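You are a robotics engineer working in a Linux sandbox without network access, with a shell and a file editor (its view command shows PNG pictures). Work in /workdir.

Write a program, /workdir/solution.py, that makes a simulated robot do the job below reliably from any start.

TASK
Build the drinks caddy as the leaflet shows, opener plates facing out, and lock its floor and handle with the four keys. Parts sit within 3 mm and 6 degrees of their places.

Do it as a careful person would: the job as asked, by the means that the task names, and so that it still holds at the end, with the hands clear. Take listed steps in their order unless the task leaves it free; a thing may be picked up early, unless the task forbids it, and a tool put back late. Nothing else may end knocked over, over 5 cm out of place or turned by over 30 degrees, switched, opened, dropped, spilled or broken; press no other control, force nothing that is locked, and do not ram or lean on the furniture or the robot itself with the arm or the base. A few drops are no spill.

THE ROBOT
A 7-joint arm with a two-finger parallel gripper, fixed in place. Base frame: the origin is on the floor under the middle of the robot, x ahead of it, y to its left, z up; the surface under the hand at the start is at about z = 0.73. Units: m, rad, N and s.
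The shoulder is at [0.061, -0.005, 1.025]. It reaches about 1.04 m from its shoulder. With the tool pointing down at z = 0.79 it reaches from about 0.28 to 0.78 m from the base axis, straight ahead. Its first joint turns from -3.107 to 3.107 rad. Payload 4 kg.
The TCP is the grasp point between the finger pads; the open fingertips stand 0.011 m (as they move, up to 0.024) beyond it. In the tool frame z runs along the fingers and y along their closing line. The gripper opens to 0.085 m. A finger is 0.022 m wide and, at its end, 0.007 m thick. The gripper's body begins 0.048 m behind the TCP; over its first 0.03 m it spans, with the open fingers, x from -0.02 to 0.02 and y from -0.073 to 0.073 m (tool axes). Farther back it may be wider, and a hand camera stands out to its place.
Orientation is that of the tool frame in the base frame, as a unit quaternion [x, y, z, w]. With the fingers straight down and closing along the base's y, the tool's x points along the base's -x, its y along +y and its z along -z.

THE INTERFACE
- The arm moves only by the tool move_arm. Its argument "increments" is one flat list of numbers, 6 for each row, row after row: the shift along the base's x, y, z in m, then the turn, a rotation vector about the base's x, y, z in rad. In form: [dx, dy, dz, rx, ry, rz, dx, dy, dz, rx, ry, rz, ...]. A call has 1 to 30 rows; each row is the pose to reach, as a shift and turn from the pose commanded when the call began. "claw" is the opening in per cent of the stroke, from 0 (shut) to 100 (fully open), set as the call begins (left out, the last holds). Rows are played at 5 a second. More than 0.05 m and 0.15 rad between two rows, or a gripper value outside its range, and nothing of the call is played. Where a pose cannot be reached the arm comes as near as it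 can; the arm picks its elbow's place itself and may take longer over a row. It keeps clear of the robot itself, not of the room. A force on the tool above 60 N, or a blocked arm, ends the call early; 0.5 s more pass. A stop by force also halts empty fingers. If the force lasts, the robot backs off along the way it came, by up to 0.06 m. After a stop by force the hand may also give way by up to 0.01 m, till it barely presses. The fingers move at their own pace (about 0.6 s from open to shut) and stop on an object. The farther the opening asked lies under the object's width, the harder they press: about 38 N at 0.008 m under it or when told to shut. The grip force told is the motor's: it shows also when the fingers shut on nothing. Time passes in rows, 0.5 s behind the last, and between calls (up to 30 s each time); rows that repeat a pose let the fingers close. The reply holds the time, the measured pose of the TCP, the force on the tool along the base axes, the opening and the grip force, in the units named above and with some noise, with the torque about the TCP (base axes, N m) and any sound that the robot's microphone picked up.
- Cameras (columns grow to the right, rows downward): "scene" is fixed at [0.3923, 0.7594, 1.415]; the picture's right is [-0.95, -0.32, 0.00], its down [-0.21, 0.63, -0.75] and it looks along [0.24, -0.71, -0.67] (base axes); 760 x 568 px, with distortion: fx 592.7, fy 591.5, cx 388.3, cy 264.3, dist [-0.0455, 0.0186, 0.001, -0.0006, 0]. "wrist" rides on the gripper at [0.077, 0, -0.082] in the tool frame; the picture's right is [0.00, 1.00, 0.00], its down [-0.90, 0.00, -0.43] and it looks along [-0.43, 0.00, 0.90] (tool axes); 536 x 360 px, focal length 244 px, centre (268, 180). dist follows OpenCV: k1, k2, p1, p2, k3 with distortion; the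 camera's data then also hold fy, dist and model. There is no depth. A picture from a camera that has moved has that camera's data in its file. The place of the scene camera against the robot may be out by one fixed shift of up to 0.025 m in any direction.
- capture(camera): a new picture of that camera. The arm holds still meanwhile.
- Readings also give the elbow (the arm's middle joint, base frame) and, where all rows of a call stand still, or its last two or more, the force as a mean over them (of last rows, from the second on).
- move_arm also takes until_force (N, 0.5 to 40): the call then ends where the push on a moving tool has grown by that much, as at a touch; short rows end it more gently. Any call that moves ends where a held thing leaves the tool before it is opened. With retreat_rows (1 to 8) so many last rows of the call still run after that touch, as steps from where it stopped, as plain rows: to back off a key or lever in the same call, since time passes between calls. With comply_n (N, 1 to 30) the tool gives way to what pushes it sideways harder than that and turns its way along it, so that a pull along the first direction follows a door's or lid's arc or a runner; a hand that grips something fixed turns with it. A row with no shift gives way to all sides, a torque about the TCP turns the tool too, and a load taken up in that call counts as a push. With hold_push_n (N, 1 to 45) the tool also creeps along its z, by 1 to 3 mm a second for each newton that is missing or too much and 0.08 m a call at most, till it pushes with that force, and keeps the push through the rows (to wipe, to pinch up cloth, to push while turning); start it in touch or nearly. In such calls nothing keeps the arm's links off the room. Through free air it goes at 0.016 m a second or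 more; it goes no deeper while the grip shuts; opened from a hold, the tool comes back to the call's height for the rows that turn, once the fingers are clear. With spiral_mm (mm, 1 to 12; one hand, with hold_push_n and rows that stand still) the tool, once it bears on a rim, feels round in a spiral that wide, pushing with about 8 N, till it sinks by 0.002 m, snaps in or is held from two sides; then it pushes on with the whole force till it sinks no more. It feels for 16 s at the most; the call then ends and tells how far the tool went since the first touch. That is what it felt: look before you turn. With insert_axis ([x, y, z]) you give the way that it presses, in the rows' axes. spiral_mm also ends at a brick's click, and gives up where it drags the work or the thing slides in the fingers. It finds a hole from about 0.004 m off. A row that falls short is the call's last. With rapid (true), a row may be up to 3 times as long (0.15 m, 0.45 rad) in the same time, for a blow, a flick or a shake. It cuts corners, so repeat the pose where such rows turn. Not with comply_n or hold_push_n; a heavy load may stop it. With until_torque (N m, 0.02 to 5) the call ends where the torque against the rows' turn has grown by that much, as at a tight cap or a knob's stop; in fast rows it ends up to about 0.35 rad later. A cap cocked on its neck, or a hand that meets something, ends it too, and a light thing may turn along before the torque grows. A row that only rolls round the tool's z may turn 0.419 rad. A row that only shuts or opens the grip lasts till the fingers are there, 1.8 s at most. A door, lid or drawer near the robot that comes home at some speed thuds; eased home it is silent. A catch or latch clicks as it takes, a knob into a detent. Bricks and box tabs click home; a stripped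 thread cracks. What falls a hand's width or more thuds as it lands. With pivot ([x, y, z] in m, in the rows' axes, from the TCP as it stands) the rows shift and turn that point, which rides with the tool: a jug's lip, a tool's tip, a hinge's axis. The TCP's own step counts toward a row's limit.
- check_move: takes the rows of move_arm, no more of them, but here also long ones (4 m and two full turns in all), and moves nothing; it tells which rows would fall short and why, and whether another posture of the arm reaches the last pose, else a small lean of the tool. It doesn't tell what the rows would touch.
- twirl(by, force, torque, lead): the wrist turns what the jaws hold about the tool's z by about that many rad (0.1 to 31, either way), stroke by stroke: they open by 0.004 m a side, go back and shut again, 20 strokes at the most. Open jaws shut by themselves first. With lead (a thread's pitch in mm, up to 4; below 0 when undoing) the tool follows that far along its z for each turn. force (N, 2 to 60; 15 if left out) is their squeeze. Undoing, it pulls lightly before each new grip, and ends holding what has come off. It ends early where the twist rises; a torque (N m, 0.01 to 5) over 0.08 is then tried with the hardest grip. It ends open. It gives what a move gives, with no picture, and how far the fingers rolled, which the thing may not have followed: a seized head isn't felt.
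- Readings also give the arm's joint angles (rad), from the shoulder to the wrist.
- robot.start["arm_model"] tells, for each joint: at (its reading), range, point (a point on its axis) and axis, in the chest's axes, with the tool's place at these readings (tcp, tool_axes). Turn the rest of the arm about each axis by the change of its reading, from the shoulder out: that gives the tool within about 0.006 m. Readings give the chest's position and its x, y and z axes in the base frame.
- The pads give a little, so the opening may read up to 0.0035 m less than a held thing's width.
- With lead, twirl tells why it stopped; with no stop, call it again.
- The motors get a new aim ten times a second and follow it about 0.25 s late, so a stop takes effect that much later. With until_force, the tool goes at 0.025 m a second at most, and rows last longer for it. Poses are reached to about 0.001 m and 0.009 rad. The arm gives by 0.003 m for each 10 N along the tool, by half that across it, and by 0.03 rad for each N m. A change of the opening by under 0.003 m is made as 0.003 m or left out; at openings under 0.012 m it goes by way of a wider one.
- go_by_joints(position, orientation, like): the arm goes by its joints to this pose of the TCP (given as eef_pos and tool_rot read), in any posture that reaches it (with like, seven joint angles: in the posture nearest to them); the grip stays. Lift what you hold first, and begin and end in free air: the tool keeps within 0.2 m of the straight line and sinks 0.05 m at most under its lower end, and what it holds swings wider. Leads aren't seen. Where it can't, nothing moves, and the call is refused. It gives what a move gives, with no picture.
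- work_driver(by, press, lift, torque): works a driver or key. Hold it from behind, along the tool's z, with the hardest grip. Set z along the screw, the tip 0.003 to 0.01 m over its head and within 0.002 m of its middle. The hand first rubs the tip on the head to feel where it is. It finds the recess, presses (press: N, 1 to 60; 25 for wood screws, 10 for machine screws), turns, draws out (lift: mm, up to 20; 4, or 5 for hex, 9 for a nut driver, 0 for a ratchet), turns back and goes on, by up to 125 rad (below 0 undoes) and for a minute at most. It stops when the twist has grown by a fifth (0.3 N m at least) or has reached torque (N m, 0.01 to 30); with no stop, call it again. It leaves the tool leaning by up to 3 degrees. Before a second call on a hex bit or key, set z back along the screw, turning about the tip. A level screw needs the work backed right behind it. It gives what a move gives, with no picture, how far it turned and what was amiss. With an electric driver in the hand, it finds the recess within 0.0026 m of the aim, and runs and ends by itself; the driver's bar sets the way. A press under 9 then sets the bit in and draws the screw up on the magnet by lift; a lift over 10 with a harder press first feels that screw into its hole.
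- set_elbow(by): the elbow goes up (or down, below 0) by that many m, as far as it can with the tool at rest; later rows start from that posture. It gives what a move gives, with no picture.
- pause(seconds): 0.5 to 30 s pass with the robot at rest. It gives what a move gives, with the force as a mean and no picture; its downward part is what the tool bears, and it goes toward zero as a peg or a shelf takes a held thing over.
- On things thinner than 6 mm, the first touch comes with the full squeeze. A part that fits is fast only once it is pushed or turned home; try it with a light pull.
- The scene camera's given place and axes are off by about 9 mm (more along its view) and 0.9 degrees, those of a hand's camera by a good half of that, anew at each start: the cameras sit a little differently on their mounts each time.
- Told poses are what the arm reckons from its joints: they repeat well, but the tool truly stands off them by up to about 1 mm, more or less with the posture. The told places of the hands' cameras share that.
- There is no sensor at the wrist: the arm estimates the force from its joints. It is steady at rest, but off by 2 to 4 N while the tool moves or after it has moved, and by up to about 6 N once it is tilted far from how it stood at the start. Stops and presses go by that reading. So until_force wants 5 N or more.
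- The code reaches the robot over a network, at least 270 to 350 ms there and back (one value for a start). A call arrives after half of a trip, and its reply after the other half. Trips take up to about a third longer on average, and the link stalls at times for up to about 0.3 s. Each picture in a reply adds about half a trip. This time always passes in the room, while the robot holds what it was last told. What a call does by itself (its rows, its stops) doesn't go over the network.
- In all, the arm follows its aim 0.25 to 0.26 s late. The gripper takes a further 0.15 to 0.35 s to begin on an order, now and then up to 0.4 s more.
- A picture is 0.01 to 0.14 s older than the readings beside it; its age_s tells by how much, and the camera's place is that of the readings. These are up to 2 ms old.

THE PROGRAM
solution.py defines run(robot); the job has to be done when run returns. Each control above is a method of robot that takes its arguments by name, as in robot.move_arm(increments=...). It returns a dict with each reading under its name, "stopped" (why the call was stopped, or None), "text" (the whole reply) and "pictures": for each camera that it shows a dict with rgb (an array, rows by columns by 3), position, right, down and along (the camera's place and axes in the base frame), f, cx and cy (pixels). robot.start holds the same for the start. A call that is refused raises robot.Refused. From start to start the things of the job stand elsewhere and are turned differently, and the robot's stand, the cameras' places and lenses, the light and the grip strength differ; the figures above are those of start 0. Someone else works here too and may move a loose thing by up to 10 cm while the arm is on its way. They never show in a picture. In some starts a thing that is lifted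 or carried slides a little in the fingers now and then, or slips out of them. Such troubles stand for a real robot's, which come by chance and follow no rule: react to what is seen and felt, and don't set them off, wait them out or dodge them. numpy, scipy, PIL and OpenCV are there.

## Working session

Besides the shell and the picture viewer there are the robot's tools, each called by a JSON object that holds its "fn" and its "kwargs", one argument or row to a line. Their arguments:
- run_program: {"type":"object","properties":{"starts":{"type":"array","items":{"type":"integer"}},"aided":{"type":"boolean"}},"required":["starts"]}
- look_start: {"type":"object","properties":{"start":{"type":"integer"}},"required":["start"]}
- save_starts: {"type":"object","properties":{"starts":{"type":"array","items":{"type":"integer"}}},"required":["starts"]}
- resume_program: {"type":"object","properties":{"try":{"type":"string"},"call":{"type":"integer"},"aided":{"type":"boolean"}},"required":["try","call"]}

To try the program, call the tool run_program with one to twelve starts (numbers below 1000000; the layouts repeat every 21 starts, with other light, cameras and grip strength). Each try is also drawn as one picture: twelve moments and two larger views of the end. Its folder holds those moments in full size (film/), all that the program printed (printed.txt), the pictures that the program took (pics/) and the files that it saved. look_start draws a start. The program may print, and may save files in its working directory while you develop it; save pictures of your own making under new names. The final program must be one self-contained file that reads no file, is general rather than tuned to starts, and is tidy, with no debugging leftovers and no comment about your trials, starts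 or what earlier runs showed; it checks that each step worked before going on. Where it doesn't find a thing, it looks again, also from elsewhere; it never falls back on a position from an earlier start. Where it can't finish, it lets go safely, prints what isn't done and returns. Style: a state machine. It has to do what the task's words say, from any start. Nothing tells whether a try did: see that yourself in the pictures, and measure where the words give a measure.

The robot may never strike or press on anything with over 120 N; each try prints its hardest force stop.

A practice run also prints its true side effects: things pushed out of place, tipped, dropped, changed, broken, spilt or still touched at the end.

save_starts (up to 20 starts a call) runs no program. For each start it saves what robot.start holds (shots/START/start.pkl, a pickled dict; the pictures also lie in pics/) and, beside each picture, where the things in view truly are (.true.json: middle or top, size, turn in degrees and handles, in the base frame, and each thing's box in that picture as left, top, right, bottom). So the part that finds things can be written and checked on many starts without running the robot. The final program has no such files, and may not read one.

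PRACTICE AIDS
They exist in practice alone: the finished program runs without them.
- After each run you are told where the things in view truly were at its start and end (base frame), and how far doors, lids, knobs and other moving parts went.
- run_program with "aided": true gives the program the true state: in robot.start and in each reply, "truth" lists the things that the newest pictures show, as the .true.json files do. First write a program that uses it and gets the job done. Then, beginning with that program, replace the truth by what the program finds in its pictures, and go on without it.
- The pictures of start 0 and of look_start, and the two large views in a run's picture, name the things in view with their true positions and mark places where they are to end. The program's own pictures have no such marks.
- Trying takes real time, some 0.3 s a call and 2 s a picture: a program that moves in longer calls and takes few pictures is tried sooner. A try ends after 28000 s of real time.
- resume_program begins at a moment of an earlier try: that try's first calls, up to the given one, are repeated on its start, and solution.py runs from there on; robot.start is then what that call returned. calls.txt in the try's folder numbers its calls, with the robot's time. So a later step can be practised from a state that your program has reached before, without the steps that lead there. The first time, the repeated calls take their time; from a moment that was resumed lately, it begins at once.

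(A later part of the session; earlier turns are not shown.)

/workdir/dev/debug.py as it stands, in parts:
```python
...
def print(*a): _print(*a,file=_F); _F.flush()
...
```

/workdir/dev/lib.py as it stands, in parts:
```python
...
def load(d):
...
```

View /workdir/pics/a.png

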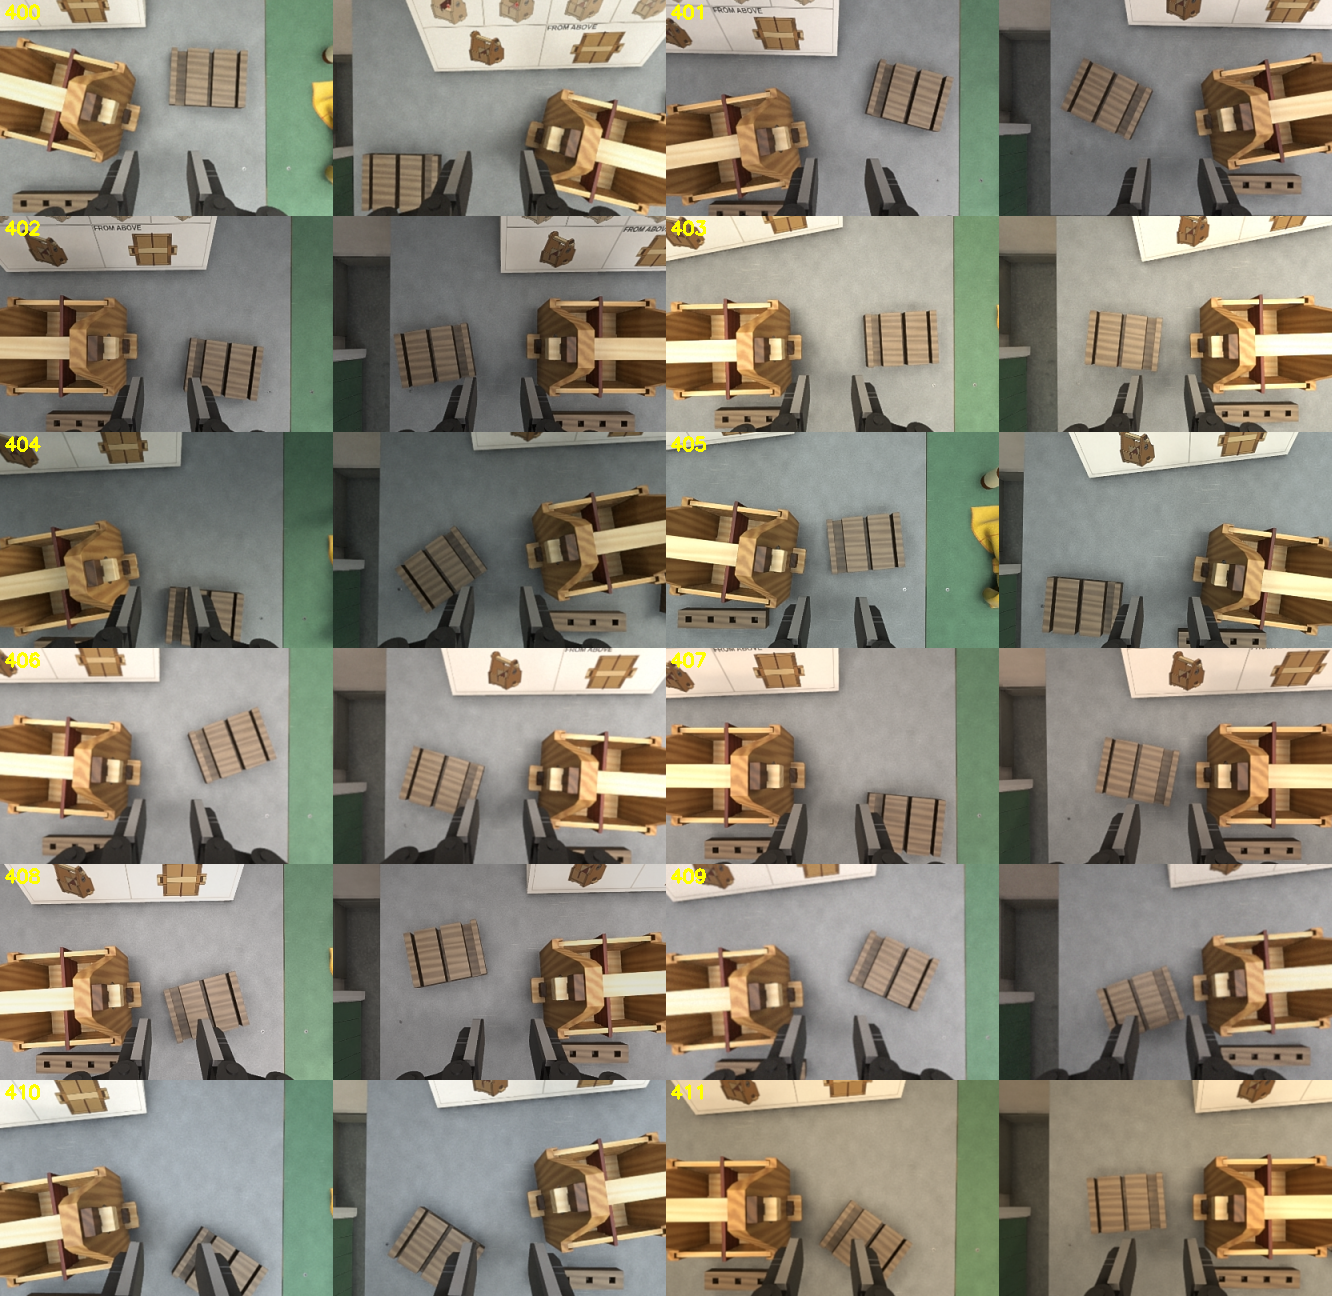

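```bash
cd /workdir && for d in runs/040_*; do echo $d $(wc -l < $d/calls.txt) $(cut -d' ' -f4- $d/calls.txt | sort | uniq -c | sort -rn | tr '\n' ';' | cut -c1-300); done; sed -n 1690,2361p solution.py
```

```text
runs/040_start400 353 266 move_arm; 86 capture; 1 go_by_joints;
runs/040_start401 434 330 move_arm; 103 capture; 1 go_by_joints;
runs/040_start402 439 328 move_arm; 110 capture; 1 go_by_joints;
runs/040_start403 452 342 move_arm; 109 capture; 1 go_by_joints;
runs/040_start404 434 330 move_arm; 103 capture; 1 go_by_joints;
runs/040_start405 497 369 move_arm; 127 capture; 1 go_by_joints;
runs/040_start406 394 298 move_arm; 95 capture; 1 go_by_joints;
runs/040_start407 407 305 move_arm; 101 capture; 1 go_by_joints;
runs/040_start408 456 348 move_arm; 107 capture; 1 go_by_joints;
runs/040_start409 489 368 move_arm; 120 capture; 1 go_by_joints;
runs/040_start410 475 357 move_arm; 117 capture; 1 go_by_joints;
runs/040_start411 474 356 move_arm; 117 capture; 1 go_by_joints;
        raise Trouble(f"the {kind} is not to be seen")
    bench.ground = bench.ground or survey.ground(bench.things)
    return anew


# ---------------------------------------------------------------- the job

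# Tours of the camera: its spots over the table, and the tool's tilt.
TOURS = [([(0.66, -0.17), (0.48, -0.17), (0.62, -0.01), (0.66, 0.15), (0.48, 0.15), (0.46, 0.47), (0.62, 0.45)], 25.5),
         ([(0.55, 0.58), (0.53, 0.32), (0.55, 0.0), (0.55, -0.32), (0.7, -0.25), (0.68, 0.0), (0.64, 0.3)], 0),
         ([(0.62, -0.3), (0.58, -0.05), (0.73, 0.0), (0.7, 0.28), (0.56, 0.28), (0.5, 0.58)], 25.5)]
UPRIGHT_ARM = (0.48, 0.15)
SURVEY_OPENING = 30
UP = np.array([0.0, 0.0, 1.0])
LEADS = {"end": [(0, 0, 18)], "side": [(0, -75, 0), (0, 75, 0)], "cross divider": [(0, -72, 0), (0, 72, 0)],
         "handle": [(112, 0, 9)]}
NUDGES = [(0, 0), (0, 0), (-1.2, 0), (1.2, 0), (0, 1.2), (0, -1.2)]
# What one step of the leaflet may take before the job is given up.
MOST_SETBACKS, MOST_STATES = 9, 200


def overhead(x, y, height=1.15, bearing=0.0, tilt=25.5):
    """The tool's pose that puts the camera at a point; with the usual tilt it looks straight down."""
    rotation = (spin(z=bearing) @ spin(y=-tilt))[:3, :3] @ DOWN
    return pose(np.array([x, y, height]) - rotation @ CAMERA_MOUNT[:3, 3], rotation)


class Job:
    """The state machine: each state does its work and returns the next one."""

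    def __init__(self, robot):
        self.arm, self.bench = Arm(robot), Bench()
        self.errand, self.hold = None, None
        self.exit, self.tries, self.shifts = [], 0, 0
        self.views, self.searches, self.calibrated = [], 0, False
        self.last_trouble = "the job takes too long"

    # ------------------------------------------------------------ helpers

    def way(self):
        return [self.bench.seated(self.errand.seat, place) for place in self.errand.seat.way]

    def tool_for(self, place):
        return place @ inv(self.hold)

    def leads(self):
        """The points of the held part that enter first, in the tool's frame."""
        return apply(self.hold, np.array(LEADS.get(self.errand.part.kind, [(0, 0, 0)])) * MM)

    def pads(self):
        """The middle of the finger pads, in the tool's frame."""
        return shift(z=finger_swing(self.errand.grip.width)[1] - 10)

    def present_grip(self):
        grip = copy(self.errand.grip)
        grip.tool = inv(self.hold)
        return grip

    def retry(self, reason):
        self.tries += 1
        if self.tries >= len(NUDGES):
            raise Trouble(reason)

    def held(self):
        return [self.errand.part] if self.hold is not None else []

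    def bodies(self, opening):
        """The hand, at `opening` if it is empty, and what it holds."""
        hand = bare_hand(round(self.arm.opening if self.held() else opening))
        return [hand] + [Solids([Thing(t.kind, self.hold)]) for t in self.held()]

    def route(self, target, opening=None):
        held = self.held()
        space = Space(self.bench.others(*held), [t for t in self.bench.built if t not in held])
        return space.route(self.bodies(opening), self.arm.tool, target, sum(40 if t.kind == "end" else 25 for t in held))

    def follow(self, corners, opening=None):
        """Goes through the corners of a route, with the held part or with the fingers at `opening`."""
        self.exit = []
        for corner in corners:
            if max(apart(self.arm.tool, corner)) > 1:
                self.exit = [self.arm.tool]
                self.arm.move(corner, 0.045 if self.hold is None else 0.03)
                self.exit = []
            if self.hold is not None:
                self.check_hold()
            elif abs(self.arm.opening - opening) > 2:
                self.arm.set_opening(opening)

    def bring(self, place):
        """Carries the held part to a place, and looks at it before the way down."""
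        self.follow(self.route(self.tool_for(place))[:-1])
        self.refit_hold(self.arm.look())
        self.follow(self.route(self.tool_for(place)))

    def hover(self, tool):
        """Goes to a pose, or as far above it as the hand and what it holds need."""
        space, bodies = Space(self.bench.others(*self.held())), self.bodies(SURVEY_OPENING)
        for height in range(0, 200, 20):
            target = drawn_in(raised(tool, height))
            if min(space.gap(solids, target) for solids in bodies) >= Space.FAR:
                break
        self.follow(self.route(target, SURVEY_OPENING), SURVEY_OPENING)

    def unwind(self):
        """Sets a wound-up arm right; that is a short way where its upper arm stands upright."""
        if self.arm.is_wound():
            self.hover(overhead(*UPRIGHT_ARM))
            self.arm.raise_elbow()
            with suppress(self.arm.robot.Refused):
                self.arm.swing_to(self.arm.aim)

    def look_from(self, tool):
        self.unwind()
        self.hover(tool)
        return self.arm.look([Thing(t.kind, self.hold) for t in self.held()])

    def look_over(self, spots, height=1.15, bearing=0, tilt=25.5):
        """Adds pictures from above some spots; a spot that the arm cannot get to is left out."""
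        for x, y in spots:
            try:
                self.views.append(self.look_from(overhead(x, y, height, bearing, tilt)))
            except Trouble:
                if np.linalg.norm(self.arm.force) > 15 or (self.hold is not None and not self.holding()):
                    raise

    def holding(self):
        return -4.5 < self.arm.opening - self.errand.grip.width < 2.5

    def check_hold(self):
        self.errand.part.place = self.arm.tool @ self.hold
        if not self.holding():
            raise Trouble(f"the {self.errand.part.kind} is not in the fingers")

    def close(self):
        """Grasps the part; the fingers centre it, and leave it as it stood between them otherwise."""
        grip = self.errand.grip
        resting = inv(self.arm.tool) @ self.errand.part.place
        self.arm.set_opening(0)
        self.hold = from_step(to_step(resting @ grip.tool) * (1, 0, 1, 0, 1, 0)) @ inv(grip.tool)
        self.check_hold()

    def let_go(self):
        """Opens the fingers a little. Their way out is up, or straight back if one is over the other."""
        grip, aim = self.errand.grip, self.arm.aim
        self.arm.set_opening(grip.loose)
        self.hold = None
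        self.exit = [aim @ shift(z=-grip.approach) if abs(aim[2, 1]) > 0.5 else raised(aim, grip.approach)]

    def withdraw(self, back=None):
        """Opens the fingers and takes them off the part."""
        if self.hold is not None:
            self.let_go()
        self.exit = self.exit if back is None else [back]
        self.arm.move(self.exit[0], 0.012)
        self.exit = []

    def touch_down(self, spot):
        """Lowers the held part onto its spot, which levels it, and opens the fingers a little."""
        part = self.errand.part
        level = apply(spot, body(part.kind).cloud)[:, 2].min()
        self.exit = [self.arm.aim]
        if not self.arm.feel(-UP, [HOVER - 4, HOVER + 44], [4, 0.6], 7):
            raise Trouble(f"the {part.kind} does not meet the table")
        self.check_hold()
        if Solids([part]).cloud[:, 2].min() > level + 9 * MM:
            raise Trouble(f"the {part.kind} meets something above the table")
        self.let_go()
        part.place = settled(part, level)

    def regrip(self, view):
        """Takes the part anew where it stands between the fingers."""
        part, grip = self.errand.part, self.errand.grip
        self.refit(view, [part])
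        if max(apart(self.arm.tool, part.place @ grip.tool)) > 3:
            self.arm.move(part.place @ grip.tool, 0.008)
        self.close()

    def slide(self, places, pace):
        """Slides the held part over the table through some places, `pace` millimetres at a time."""
        places = [levelled(p) for p in [self.errand.part.place] + places]
        tool = inv(places[0]) @ raised(self.arm.aim, 0.2)
        if not self.arm.play([p @ tool for a, b in zip(places, places[1:]) for p in between(a, b, pace * MM, 0.7 * pace * DEG)]):
            raise Trouble(f"the {self.errand.part.kind} does not slide")
        self.check_hold()

    def refit(self, view, things, shifts=(0,), yaws=(0,)):
        """Corrects the place of things that move as one; they may have slid by `shifts` along their x, or turned."""
        fit = fit_on_table([view], things, self.bench.others(*things), [(x, 0, 0, 0, 0, yaw) for x in shifts for yaw in yaws])
        if fit.score < 0.55:
            raise Trouble(f"the {things[0].kind} is not where it was")
        fit.adopt()
        return fit

    def refit_caddy(self, view, shifts=(0,)):
        return self.refit(view, [t for t in self.bench.built if t is not self.errand.part], shifts)

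    def between_pads(self, view, fit):
        """Whether the pads would still have the part, if it sat in the hand as a fit has it."""
        points = apply(inv(view.tool @ self.pads()) @ fit.moved()[0].place, body(self.errand.part.kind).cloud) / MM
        return ((np.abs(points[:, 0]) < 13) & (points[:, 2] < 8)).any()

    def refit_hold(self, view):
        """The part is taken to sit as it did, unless the picture shows that it has slid between the pads.

        A key slides straight down; a long part may also tip toward its heavy end, or sit off along its length."""
        part = self.errand.part
        part.place = view.tool @ self.hold
        others, tips = Solids(self.bench.others(part)), part.kind != "key"
        down = view.tool[:3, :3].T @ -UP
        frame = view.tool @ self.pads() @ spin(y=np.arctan2(down[0], down[2]) / DEG)
        fit = Fit([view], [part], others, frame, [0.1, 0.15, 0.1, 0.1, 0.08, 0.1])
        seeds = [(0, 0)]
        if fit.score < 0.7:
            seeds += [(z, angle) for z in range(-8, 41, 8) for angle in (range(-30, 31, 10) if tips else [0])]
        prior, search = [0.8, 0.15, 4, 0.1, 4 if tips else 0.08, 0.1], {0: 2, 2: 5, 4: 6} if tips else {0: 2.5, 2: 5}
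        fits = [Fit([view], [part], others, frame, prior, search, (0, 0, z, 0, angle, 0)) for z, angle in seeds]
        slid = max([fit] + [f for f in fits if self.between_pads(view, f)],
                   key=lambda f: f.score - np.abs(f.offset) @ (0.002, 0, 0.001, 0, 0.004, 0))
        if slid.score > fit.score + (0.05 if slid.offset[4] > 3 else 0.15) and (tips or abs(slid.offset[2]) > 2):
            fit = slid
        if fit.score < 0.8 and part.kind in BOARDS + ("handle",):
            fits = [Fit([view], [part], others, frame, [2, 0.15, 1, 0.1, 1, 0.1], {0: 7, 2: 2, 4: 2}, (x, 0, 0, 0, 0, 0))
                    for x in range(-108, 109, 12)]
            slid = max([fit] + [f for f in fits if abs(f.offset[0]) > 6 and f.count > 60 and self.between_pads(view, f)],
                       key=lambda f: f.score)
            fit = slid if slid.score > max(fit.score + 0.12, 0.75) else fit
        part.place = frame @ from_step(fit.offset * Fit.UNIT * (tips, 1, 1, 1, 1, 1)) @ inv(frame) @ part.place
        self.hold = inv(view.tool) @ part.place
        return fit

    def refit_hole(self, view, shifts):
        """Places the caddy by the end that the handle is to pass; returns how far (mm) that end's hole leans away."""
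        seat, part = self.errand.seat, self.errand.part
        run = self.bench.frame @ seat.mirror
        ends = sorted(self.bench.fitted("end"), key=lambda t: (inv(run) @ t.place)[0, 3])
        end = ends[seat.manner == "push"]
        foot = pose(end.place[:3, 3], run[:3, :3])
        fit = max((Fit([view], [end], Solids(self.bench.others(end)), foot, [2, 2, 0.3, 0.05, 3, 1.5], search, (x, 0, 0, 0, 0, 0))
                   for x in shifts for search in (None, {0: 5, 1: 3, 4: 5})), key=lambda f: f.score - 0.003 * abs(f.offset[0]))
        if fit.score < 0.5:
            raise Trouble("the caddy is not where it was")
        move = foot @ from_step(fit.offset * Fit.UNIT * (1, 1, 0, 0, 0, 1)) @ inv(foot)
        for thing in self.bench.built:
            if thing is not part:
                thing.place = move @ thing.place
        return (SILL + 9) * np.sin(fit.offset[4] * DEG)

    def sight_hole(self, shifts=(0,)):
        """Measures the caddy while the handle is in it, where the handle keeps its place in the fingers."""
        view = self.arm.look()
        self.check_hold()
        return self.refit_hole(view, shifts)

    def sight(self):
        """Measures the held part and its seat in one picture."""
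        if self.errand.seat.manner == "push":
            return self.sight_hole()
        view = self.arm.look()
        self.refit_hold(view)
        if self.errand.part.kind == "handle":
            return self.refit_hole(view, (0,))
        self.refit_caddy(view)
        riders = self.bench.riders()
        if riders:
            others = Solids(self.bench.others(*riders))
            fit = Fit([view], riders, others, self.bench.frame, [3, 0.2, 0.2, 0.03, 0.03, 0.03], {0: 5})
            if fit.score > 0.65:
                fit.adopt()

    def shortfall(self, away=0.0):
        """How far (mm) the handle still has to go through a hole that leans away."""
        return -(inv(self.way()[-1]) @ self.errand.part.place)[0, 3] / MM + away

    def advance(self, rows, origin, force):
        """Takes the tool from `origin` through some rows of the part's way in; returns False if it was stopped."""
        frame = self.way()[-2]
        steps = [shift(depth, a, b) if self.errand.part.kind == "handle" else shift(a, b, -depth) @ spin(x=pitch)
                 for depth, a, b, pitch in rows]
        free = self.arm.play([frame @ step @ inv(frame) @ origin for step in steps], until_force=force)
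        self.check_hold()
        return free

    def hold_serves(self):
        """Whether the part can be put in as it sits in the fingers."""
        part, grip = self.errand.part, self.errand.grip
        slip = np.abs(to_step(inv(self.pads()) @ self.hold @ grip.tool @ self.pads())) / Fit.UNIT
        space = Space(self.bench.others(part), [t for t in self.bench.built if t is not part])
        return slip.max() < (3 if part.kind == "key" else 7) and put_margin(space, part.kind, self.way(), self.present_grip()) > 2
< truncated lines 302-374 >
...ch, self.views, held)
        if not self.calibrated:
            self.look_over([bench.frame[:2, 3] + (0.03, 0)], 0.95, 0, 10)
            calibrate(self.views, bench.built[0], bench.others(*bench.built))
            centre_fingers(self.views)
            self.calibrated = True
        return self.read_plates

    def read_plates(self):
        """Finds out on which face each loose end has its opener plate, if need be by looks from before the faces."""
        things = self.bench.others(*self.held())
        for end in [t for t in self.bench.loose("end") if t in things]:
            spots = [apply(end.place, (x, y, 0.13))[:2] for y in (0, -0.07, 0.07) for x in (0.16, -0.16)]
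            while abs(votes := Survey(self.views, things).plate_votes(end, things)) < 2 and spots:
                self.look_over([spots.pop(0)])
            if not votes:
                raise Trouble("an end's opener plate is not to be seen")
            if votes < 0:
                end.place = end.place @ HALF_TURN
        self.views, self.searches = [], 0
        return self.reseat if self.held() else self.choose

    def choose(self):
        if not self.bench.steps:
            return self.inspect
        if self.bench.steps[0][0].manner == "centre":
            return self.gauge
        self.errand = self.bench.next_errand()
        return self.approach

    def approach(self):
        part, grip, flip = self.errand.part, self.errand.grip, self.errand.flip
        part.place = part.place @ flip
        self.unwind()
        self.follow(self.route(part.place @ grip.start, grip.wide), grip.wide)
        view = self.arm.look()
        if self.errand.seat.manner == "push":
            with suppress(Trouble):
                self.refit_caddy(view)
        self.refit(view, self.bench.built if self.errand.seat.manner == "centre" else [part],
                   yaws=(0, -10, 10) if part.kind == "key" else (0,))
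        self.arm.settle(part.place @ grip.start)
        return self.take

    def take(self):
        """Goes down over the part; a finger that has to find a narrow gap also tries a little to each side."""
        part, grip, manner = self.errand.part, self.errand.grip, self.errand.seat.manner
        start, self.exit, self.tries = self.arm.aim, [self.arm.aim], 0
        direction = step_between(part.place @ grip.start, part.place @ grip.tool)[:3] / (grip.approach * MM)
        asides = [1.5, -1.5] if grip.wide - grip.width < 10 else []
        while self.arm.feel(direction, [grip.approach], [5], 12):
            if not asides:
                grip.cost += 3 * (manner == "park")
                raise Trouble(f"the fingers met something at the {part.kind}")
            self.arm.move(start @ shift(y=asides.pop()), 0.012)
        way = self.way()
        self.close()
        if manner == "drag":
            self.slide(way[-1:], 5)
            part.place = levelled(part.place)
            return self.leave
        if manner == "slide" and max(apart(part.place, way[-1])) < 36:
            return self.slide_end
        return {"push": self.align, "centre": self.centre_handle}.get(manner, self.lift)

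    def lift(self):
        self.arm.move(raised(self.arm.aim, 35), 0.012)
        self.check_hold()
        return self.carry

    def carry(self):
        self.bring(self.way()[0])
        return {"park": self.park, "slide": self.stand_end}.get(self.errand.seat.manner, self.align)

    def park(self):
        self.refit_hold(self.arm.look())
        self.arm.settle(self.tool_for(self.way()[0]))
        self.touch_down(self.way()[-1])
        self.errand.part.parkings += 1
        return self.leave

    def leave(self):
        """Lets go of a part that stands on the table, and sees that it stays there."""
        self.withdraw()
        self.refit(self.arm.look(), [self.errand.part])
        return self.choose

    def reseat(self):
        """Stands a part that sits badly in the fingers on the table, and takes it anew."""
        if self.errand.seat.manner == "park":
            return self.set_down
        spot = self.bench.resting_spot(self.errand.part, [0], [self.present_grip(), self.errand.grip])
        self.bring(raised(spot, HOVER))
        self.touch_down(spot)
        self.regrip(self.arm.look())
        return self.lift

    def set_down(self):
        """Puts the held part down at the nearest spot with room, if that can be in the rest that it was bound for."""
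        part = self.errand.part
        bound = Thing(part.kind, self.way()[-1])
        rests = sorted(range(len(RESTS[part.kind])), key=partial(lean, bound))
        spot = self.bench.resting_spot(part, rests, [self.present_grip()])
        self.bring(raised(spot, HOVER))
        self.touch_down(spot)
        return self.leave

    def stand_end(self):
        """Stands the end on the table before its tenon and takes it anew, so that it is truly upright."""
        self.sight()
        self.arm.settle(self.tool_for(self.way()[0]), self.leads().mean(0))
        self.touch_down(self.way()[1])
        view = self.arm.look()
        self.refit_caddy(view)
        self.regrip(view)
        return self.hook_end

    def hook_end(self):
        """Lays one wall of the mortise against the tenon and swings the other wall round its corner."""
        seat, before = self.errand.seat, self.bench.frame
        self.exit = [self.arm.aim, raised(self.arm.aim, 35)]
        moves = [(117, 3.5, 9), (107.3, 3.5, 9), (107.3, -1.5, 9), (105, -2.3, 0), (98, -1.6, -0.7)]
        self.slide([before @ seat.mirror @ end_askew(seat.hand, *move) for move in moves], 1.5)
        self.refit_caddy(self.arm.look(), (0, -10 * seat.mirror[0, 0]))
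        if abs((inv(before) @ self.bench.frame)[0, 3]) < 4 * MM:
            return self.slide_end
        self.retry(f"the {seat.name} does not go on its tenon")
        self.slide([self.errand.part.place @ shift(10)], 2)
        return self.hook_end

    def slide_end(self):
        self.slide([self.bench.frame @ self.errand.seat.home @ shift(x) for x in (26, -5)], 3)
        return self.release

    def align(self):
        self.sight()
        if self.errand.seat.manner != "push" and not self.hold_serves():
            self.retry(f"the {self.errand.part.kind} keeps sliding in the fingers")
            return self.reseat
        a, b = NUDGES[self.tries]
        nudge = shift(0, b, a) if self.errand.part.kind == "handle" else shift(a, b, 0)
        self.exit = [self.arm.aim]
        for _ in range(3):
            target, lead = self.tool_for(self.way()[1] @ nudge), self.leads().mean(0)
            error = np.linalg.norm(apply(target, lead) - apply(self.arm.tool, lead)) / MM
            self.arm.settle(target, lead)
            if error < 2 or self.errand.seat.manner == "drop":
                break
            self.sight()
        return self.enter_hole if self.errand.part.kind == "handle" else self.insert

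    def enter_hole(self):
        """Feels for the hole with the handle's tip; an end that leans away shows that the tip is blocked."""
        entry = self.arm.aim
        self.exit = [entry] + self.exit
        before = self.shortfall()
        self.advance(straight(0, 4, 1) + creeping(4, 14, 2.2 if self.tries else 1.5) + creeping(14, 18), entry, 10)
        depth = before - self.shortfall(self.sight_hole((0, 6, 12))) - 4
        if depth > 6:
            return self.thread if self.errand.seat.manner == "thread" else self.push_through
        self.retry(f"the {self.errand.seat.name} does not go in")
        self.arm.move(entry, 0.005)
        return self.reseat if self.errand.seat.manner == "thread" and self.tries == 3 else self.align

    def thread(self):
        """Slides the handle nose down, so that it cannot bind, until it balances in the first end."""
        stroke, before = self.shortfall(), self.bench.frame
        while stroke > 2 and apart(before, self.bench.frame)[0] < 25:
            self.advance(straight(0, min(stroke, 25), 2), self.arm.aim, 12)
            stroke = self.shortfall(self.sight_hole((0, 8, 16, 24)))
            left = self.shortfall()
            self.arm.settle(self.tool_for(self.way()[-1] @ shift(-left)), apply(self.hold, (left * MM, 0, 9 * MM)))
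        if stroke > 2:
            raise Trouble("the handle binds in the first end")
        self.arm.move(self.tool_for(raised(self.bench.frame @ self.errand.seat.home, 0.5)), 0.002)
        return self.release

    def push_through(self):
        self.advance(creeping(0, self.shortfall()), self.arm.aim, 12)
        self.withdraw()
        self.bench.steps.pop(0)
        return self.choose

    def gauge(self):
        """Measures from above how evenly the handle stands out of the ends."""
        bench = self.bench
        view = self.look_from(overhead(*bench.frame[:2, 3], 1.14, heading(bench.frame) / DEG - 90))
        self.refit(view, [t for t in bench.built if t not in bench.riders()], range(-40, 41, 8))
        riders = bench.home_riders()
        self.refit(view, riders, sorted(range(-48, 49, 8), key=abs)[:(13, 5, 1)[len(riders) - 1]])
        offset = (inv(bench.frame) @ bench.fitted("handle")[0].place)[0, 3] / MM
        if abs(offset) < (1.2 if self.shifts < 3 and len(riders) < 3 else 2.5):
            self.shifts = 0
            bench.steps.pop(0)
            return self.choose
        self.shifts += 1
        if self.shifts > 6:
            raise Trouble("the handle does not come to the middle")
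        if abs(offset) > 39:
            bench.steps.insert(0, PUSH_SEATS)
        self.errand = bench.next_errand()
        return self.approach

    def centre_handle(self):
        rows = [(x, y, z + 0.6, 0) for x, y, z, _ in creeping(0, self.shortfall())]
        self.advance(rows + [(rows[-1][0], 0, 0, 0)], self.arm.aim, 12)
        self.withdraw()
        return self.choose

    def insert(self):
        """Goes in slowly, swaying at each mouth, and sees after each that the part has passed it."""
        seat, kind = self.errand.seat, self.errand.part.kind
        start, home = self.way()[-2:]
        length = apart(start, home)[0]
        clear, depth, passed = self.arm.aim, 0.0, True
        self.exit = [clear] + self.exit
        if seat.manner == "press":
            self.advance([(0, -x, 0, 0) for x in range(1, 5)], clear, 15)
        entry = self.arm.aim
        for rows in seat.stages if kind != "key" or self.tries else []:
            passed, depth = self.advance(rows, entry, 15), rows[-1][0]
            if passed and kind != "key" and seat.manner != "drop":
                self.refit_hold(self.arm.look())
                passed = self.entered(depth - 3.5)
            if not passed:
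                break
        if passed:
            if seat.manner != "drop":
                rows = straight(0, 10, 1.5) if depth == 0 else []
                self.advance(rows + straight(max(depth, 10), length - 4, 5) + straight(length - 4, length + 3, 1.5), entry, 15)
            if self.entered(length - (3.5 if kind == "key" else 6.5)):
                return self.release
        self.retry(f"the {seat.name} does not go in")
        self.arm.move(entry, 0.008)
        self.arm.move(clear)
        return self.reseat if self.tries % 3 == (1 if seat.manner == "drop" else 0) else self.align

    def release(self):
        part, seat = self.errand.part, self.errand.seat
        self.withdraw(self.tool_for(self.way()[0]) if part.kind == "key" else None)
        part.place = self.bench.seated(seat, seat.home)
        return self.check

    def check(self):
        """Sees that the part has stayed in its seat, if need be from above too."""
        view = self.arm.look()
        if not self.is_seated(view) and not self.is_seated(self.look_from(overhead(*self.bench.frame[:2, 3], 1.1, 40))):
            raise Trouble(f"the {self.errand.seat.name} is not in its place")
        if self.errand.part.kind == "side" and self.is_wedged(view):
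            raise Trouble(f"the {self.errand.seat.name} is not in its grooves")
        if self.errand.part not in self.bench.built:
            self.bench.built.append(self.errand.part)
        self.bench.steps.pop(0)
        return self.choose

    def inspect(self):
        """Looks at the finished caddy from both ends; the hand stays high above it."""
        bench = self.bench
        self.look_over([apply(bench.frame, (x, 0, 0))[:2] for x in (-0.17, 0.17)], 1.14)
        fits = [Fit(self.views, [t], Solids(bench.others(t)), t.place, [2, 2, 1.5, 1, 1, 2], {0: 3, 1: 3}) for t in bench.built]
        amiss = [fit.things[0].kind for fit in fits if fit.count > 20 and fit.score < 0.4]
        print(f"Not sure of the {', '.join(amiss)}." if amiss else "Done: the caddy is built and locked.")

    def recover(self):
        """Backs out into free air, to look the table over again."""
        if self.hold is not None:
            self.arm.set_opening(0)
            if not self.holding():
                self.bench.things = [t for t in self.bench.things if t is not self.errand.part or t in self.bench.built]
                self.let_go()
            elif self.errand.seat.manner == "push":
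                self.arm.play(glide(self.arm.aim, self.tool_for(self.way()[0]), 0.004, 0.02), until_force=15)
                self.errand.part.place = self.arm.tool @ self.hold
                self.let_go()
            elif self.errand.seat.manner in ("centre", "drag") or self.errand.part.place[2, 3] < TABLE + 2 * MM:
                self.let_go()
        exits, self.exit, self.tries = self.exit, [], 0
        for place in exits:
            self.arm.play(glide(self.arm.aim, place, 0.01, 0.05))
        return self.search

    def give_up(self):
        """Puts down what the hand holds, draws back, and tells what is left."""
        for action in (self.recover, self.set_down, self.recover):
            with suppress(Trouble, self.arm.robot.Refused):
                if self.hold is not None or action != self.set_down:
                    action()
        with suppress(Trouble, self.arm.robot.Refused):
            if self.hold is not None:
                self.arm.feel(-UP, [400], [4], 7)
                self.withdraw()
            self.arm.move(drawn_in(raised(self.arm.aim, max(1.04 - self.arm.aim[2, 3], 0) / MM)))
        left = ", ".join(seats[0].name for seats in self.bench.steps if seats[0].manner != "centre")
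        print(f"Not done, because {self.last_trouble}. Still to be put in: {left or 'nothing'}.")


def run(robot):
    job = Job(robot)
    state, steps_left, setbacks, states = job.begin, len(STEPS), 0, 0
    while state and setbacks <= MOST_SETBACKS and states <= MOST_STATES:
        try:
            state = state()
        except Exception as trouble:
            setbacks += 1
            job.last_trouble = trouble
            state = job.recover
        states += 1
        if len(job.bench.steps) < steps_left:
            steps_left, setbacks, states = len(job.bench.steps), 0, 0
    if state:
        job.give_up()
```

```bash
cd /workdir && cat runs/040_start405/pics/$(ls runs/040_start405/pics | grep wrist.json | sed -n 3p) | cut -c1-400; python - <<'E'
import glob,json,numpy as np
T=np.array([(0.66, -0.17), (0.48, -0.17), (0.62, -0.01), (0.66, 0.15), (0.48, 0.15), (0.46, 0.47), (0.62, 0.45)])
for d in sorted(glob.glob('runs/040_*')):
    ps=sorted(glob.glob(d+'/pics/*_wrist.json'),key=lambda p:int(p.split('/')[-1].split('_')[0]))
    hits=[]
    for p in ps:
        j=json.load(open(p)); q=np.array(j['position'])
        k=np.linalg.norm(T-q[:2],axis=1)
        if k.min()<0.006 and abs(q[2]-1.15)<0.05: hits.append((int(p.split('/')[-1].split('_')[0]),int(k.argmin())))
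    print(d,len(ps),hits)
E
sed -n 1988,2066p solution.py
```

```text
{"position": [0.4795, -0.1694, 1.1494], "right": [-0.005, -1.0, 0.0006], "down": [-1.0, 0.005, -0.0007], "along": [0.0007, -0.0006, -1.0], "f": 244.1, "cx": 268.0, "cy": 180.0, "age_s": 0.043}
runs/040_start400 87 [(5, 0), (7, 1), (11, 2), (13, 3), (16, 4), (18, 5), (22, 6)]
runs/040_start401 104 [(5, 0), (9, 1), (11, 2), (13, 3), (16, 4), (18, 5), (22, 6)]
runs/040_start402 111 [(5, 0), (7, 1), (11, 2), (13, 3), (16, 4), (18, 5), (20, 6), (307, 0), (309, 1), (311, 2), (313, 3), (315, 4), (317, 5), (319, 6)]
runs/040_start403 110 [(5, 0), (7, 1), (11, 2), (14, 3), (17, 4), (19, 5), (22, 6)]
runs/040_start404 104 [(5, 0), (9, 1), (12, 2), (15, 3), (17, 4), (21, 5), (24, 6)]
runs/040_start405 128 [(5, 0), (7, 1), (11, 2), (13, 3), (16, 4), (19, 5), (22, 6), (53, 0), (56, 1), (58, 2), (60, 3), (64, 4), (67, 5), (70, 6), (86, 0), (88, 1), (90, 2), (94, 3), (96, 4), (100, 5), (102, 6), (165, 0), (169, 1), (171, 2), (174, 3), (176, 4), (179, 5), (182, 6), (345, 0), (347, 1), (350, 2), (352, 3), (354, 4), (356, 5), (358, 6)]
runs/040_start406 96 [(5, 0), (7, 1), (10, 2), (12, 3), (14, 4), (17, 5), (21, 6)]
runs/040_start407 102 [(5, 0), (9, 1), (11, 2), (13, 3), (16, 4), (18, 5), (21, 6)]
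runs/040_start408 108 [(5, 0), (9, 1), (12, 2), (15, 3), (19, 4), (21, 5), (25, 6)]
runs/040_start409 121 [(5, 0), (7, 1), (10, 2), (12, 3), (15, 4), (17, 5), (21, 6), (482, 3), (510, 3), (535, 3)]
runs/040_start410 118 [(5, 0), (8, 1), (12, 2), (14, 3), (17, 4), (19, 5), (22, 6), (150, 0), (152, 1), (154, 2), (156, 3), (159, 4), (162, 5), (164, 6)]
runs/040_start411 118 [(5, 0), (7, 1), (10, 2), (12, 3), (16, 4), (20, 5), (22, 6), (376, 0), (380, 1), (382, 2), (384, 3), (386, 4), (388, 5), (391, 6)]
        free = max((Fit([view], [part], others, part.place, [2, 2, 3, 1, 1, 1], {0: 5, 1: 5, 2: 8}, (0, 0, z, 0, 0, 0))
                    for z in (0, 12, 24)), key=lambda fit: fit.score - 0.002 * abs(fit.offset[2]))
        if snug.score > max(0.65, free.score - 0.15) or (free.score > 0.65 and np.abs(free.offset[:3]).max() < 5):
            return True
        if free.score > 0.65:
            part.place = free.moved()[0].place
        return False

    def is_wedged(self, view):
        """Whether a picture shows a side that rides on the lip of a groove."""
        part = self.errand.part
        side = Fit([view], [part], Solids(self.bench.others(part)), part.place, [2, 2, 0.5, 0.3, 1, 1.5], {0: 4, 5: 3})
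        corners = apply(side.move @ part.place, np.array([(0, 75, 72), (0, -75, 72)]) * MM)
        for end in self.bench.fitted("end"):
            groove = Thing("groove", end.place @ shift(0, np.copysign(72, (inv(end.place) @ part.place)[1, 3]), 100))
            others = Solids(self.bench.others(part, end))
            fit = Fit([view], [groove], others, groove.place, [3, 3, 0.3, 0.1, 0.1, 1], {0: 7, 1: 4})
            depth, aside, _ = min(apply(inv(fit.move @ groove.place), corners) / MM, key=np.linalg.norm) + (9, 0, 0)
            if min(side.score, fit.score) > 0.7 and depth < 1.5 and abs(aside) > 1.5:
                return True
        return False

    def entered(self, depth):
        """Whether the held part's leading points have come that far along their way in."""
        start, home = self.way()[-2:]
        run = (home[:3, 3] - start[:3, 3]) / np.linalg.norm(home[:3, 3] - start[:3, 3])
        gone = (apply(self.arm.tool, self.leads()) - apply(self.tool_for(start), self.leads())) @ run / MM
        return gone.min() > depth

    # ------------------------------------------------------------ states

    def begin(self):
        self.arm.move(raised(self.arm.tool, max(1.04 - self.arm.tool[2, 3], 0) / MM))
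        self.arm.swing_to(overhead(*TOURS[0][0][0]))
        return self.search

    def search(self):
        """Looks the table over, from other spots each time that something stays unseen."""
        spots, tilt = TOURS[self.searches % len(TOURS)]
        self.look_over(spots, tilt=tilt)
        self.searches += 1
        return self.list_things if self.bench.built else self.meet_floor

    def meet_floor(self):
        """Finds the floor, and calibrates the hand camera on it."""
        floor = find_floor(self.views)
        for bearing, tilt in ((70, 20), (-70, 10)):
            self.look_over([floor.place[:2, 3] - (0.03, 0)], 1.12, bearing, tilt)
        if calibrate(self.views, floor, []) < 0.6:
            self.arm.lens.mount, self.arm.lens.zoom = np.eye(4), 1.0
            raise Trouble("the floor is not clearly to be seen")
        self.bench.things, self.bench.built = [floor], [floor]
        return self.list_things

    def list_things(self):
        """Finds every part; one that has fallen or was moved is looked at again from near by."""
        bench, held = self.bench, self.held()
        doubtful = [t for t in take_stock(bench, self.views, held) if self.calibrated or is_fallen(t)]
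        for thing in doubtful:
            for bearing in (-50, 50):
                self.look_over([thing.place[:2, 3] - 0.04 * turn([0, 0, bearing * DEG])[:2, 0]], 0.95, bearing, 15)
        if doubtful:
            bench.things = bench.others(*doubtful)
            take_stock(bench, self.views, held)
        if not self.calibrated:
            self.look_over([bench.frame[:2, 3] + (0.03, 0)], 0.95, 0, 10)
            calibrate(self.views, bench.built[0], bench.others(*bench.built))
            centre_fingers(self.views)
            self.calibrated = True
        return self.read_plates

    def read_plates(self):
        """Finds out on which face each loose end has its opener plate, if need be by looks from before the faces."""
        things = self.bench.others(*self.held())
        for end in [t for t in self.bench.loose("end") if t in things]:
            spots = [apply(end.place, (x, y, 0.13))[:2] for y in (0, -0.07, 0.07) for x in (0.16, -0.16)]
            while abs(votes := Survey(self.views, things).plate_votes(end, things)) < 2 and spots:
                self.look_over([spots.pop(0)])
            if not votes:
```

View /workdir/runs/040_start405/film.png

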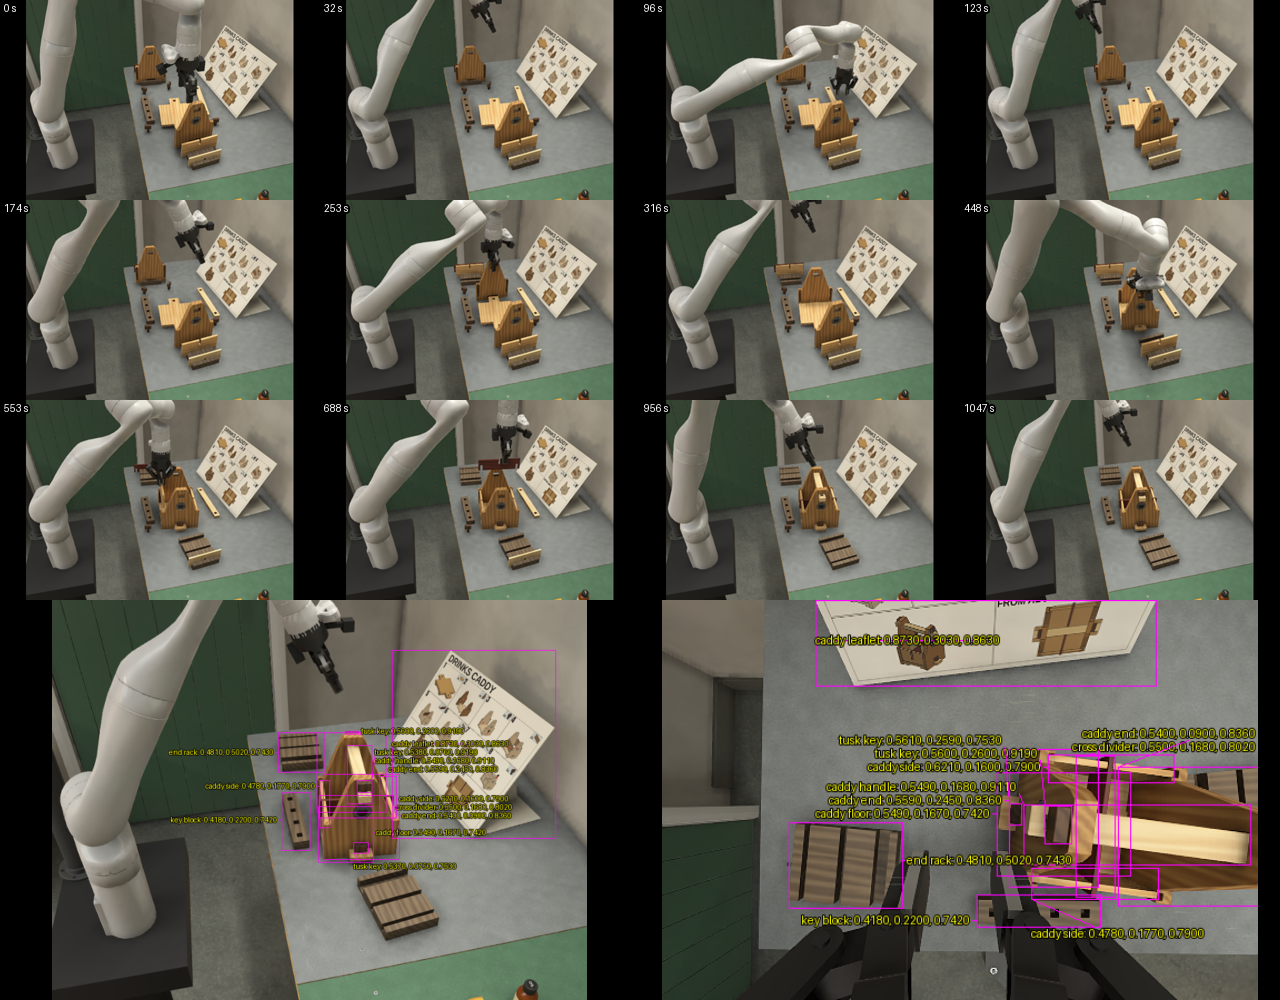

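```bash
cd /workdir && python - <<'E'
import glob,json,numpy as np,cv2
def num(p): return int(p.split('/')[-1].split('_')[0])
rows=[]
for s,k in [(402,307),(405,53),(405,86),(405,165),(405,345),(410,150),(411,376)]:
    ps=sorted(glob.glob(f'runs/040_start{s}/pics/*_wrist.png'),key=num)
    i=[num(p) for p in ps].index(k)
    sel=ps[i-3:i]+[ps[i+3]]
    row=[]
    for p in sel:
        im=cv2.resize(cv2.imread(p),None,fx=0.72,fy=0.6,interpolation=cv2.INTER_AREA); cv2.putText(im,f'{s}:{num(p)}',(4,18),0,0.6,(0,255,255),2); row.append(im)
    rows.append(np.hstack(row))
cv2.imwrite('pics/b.png',np.vstack(rows))
ps=sorted(glob.glob('runs/040_start405/pics/*_wrist.png'),key=num)
print([num(p) for p in ps if num(p)>340])
sel=[p for p in ps if num(p)>358][:30]
ims=[]
for p in sel[:24]:
    im=cv2.resize(cv2.imread(p),None,fx=0.6,fy=0.6,interpolation=cv2.INTER_AREA); cv2.putText(im,f'{num(p)}',(4,18),0,0.6,(0,255,255),2); ims.append(im)
cv2.imwrite('pics/c.png',np.vstack([np.hstack(ims[i:i+4]) for i in range(0,24,4)]))
E
```

```text
[345, 347, 350, 352, 354, 356, 358, 362, 365, 369, 377, 379, 381, 384, 388, 393, 398, 405, 407, 418, 422, 429, 431, 435, 440, 442, 444, 446, 449, 451, 457, 462, 466, 469, 475, 489, 494, 501, 503, 506, 511, 515, 519, 527, 529, 532, 537, 541, 543, 546]
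```

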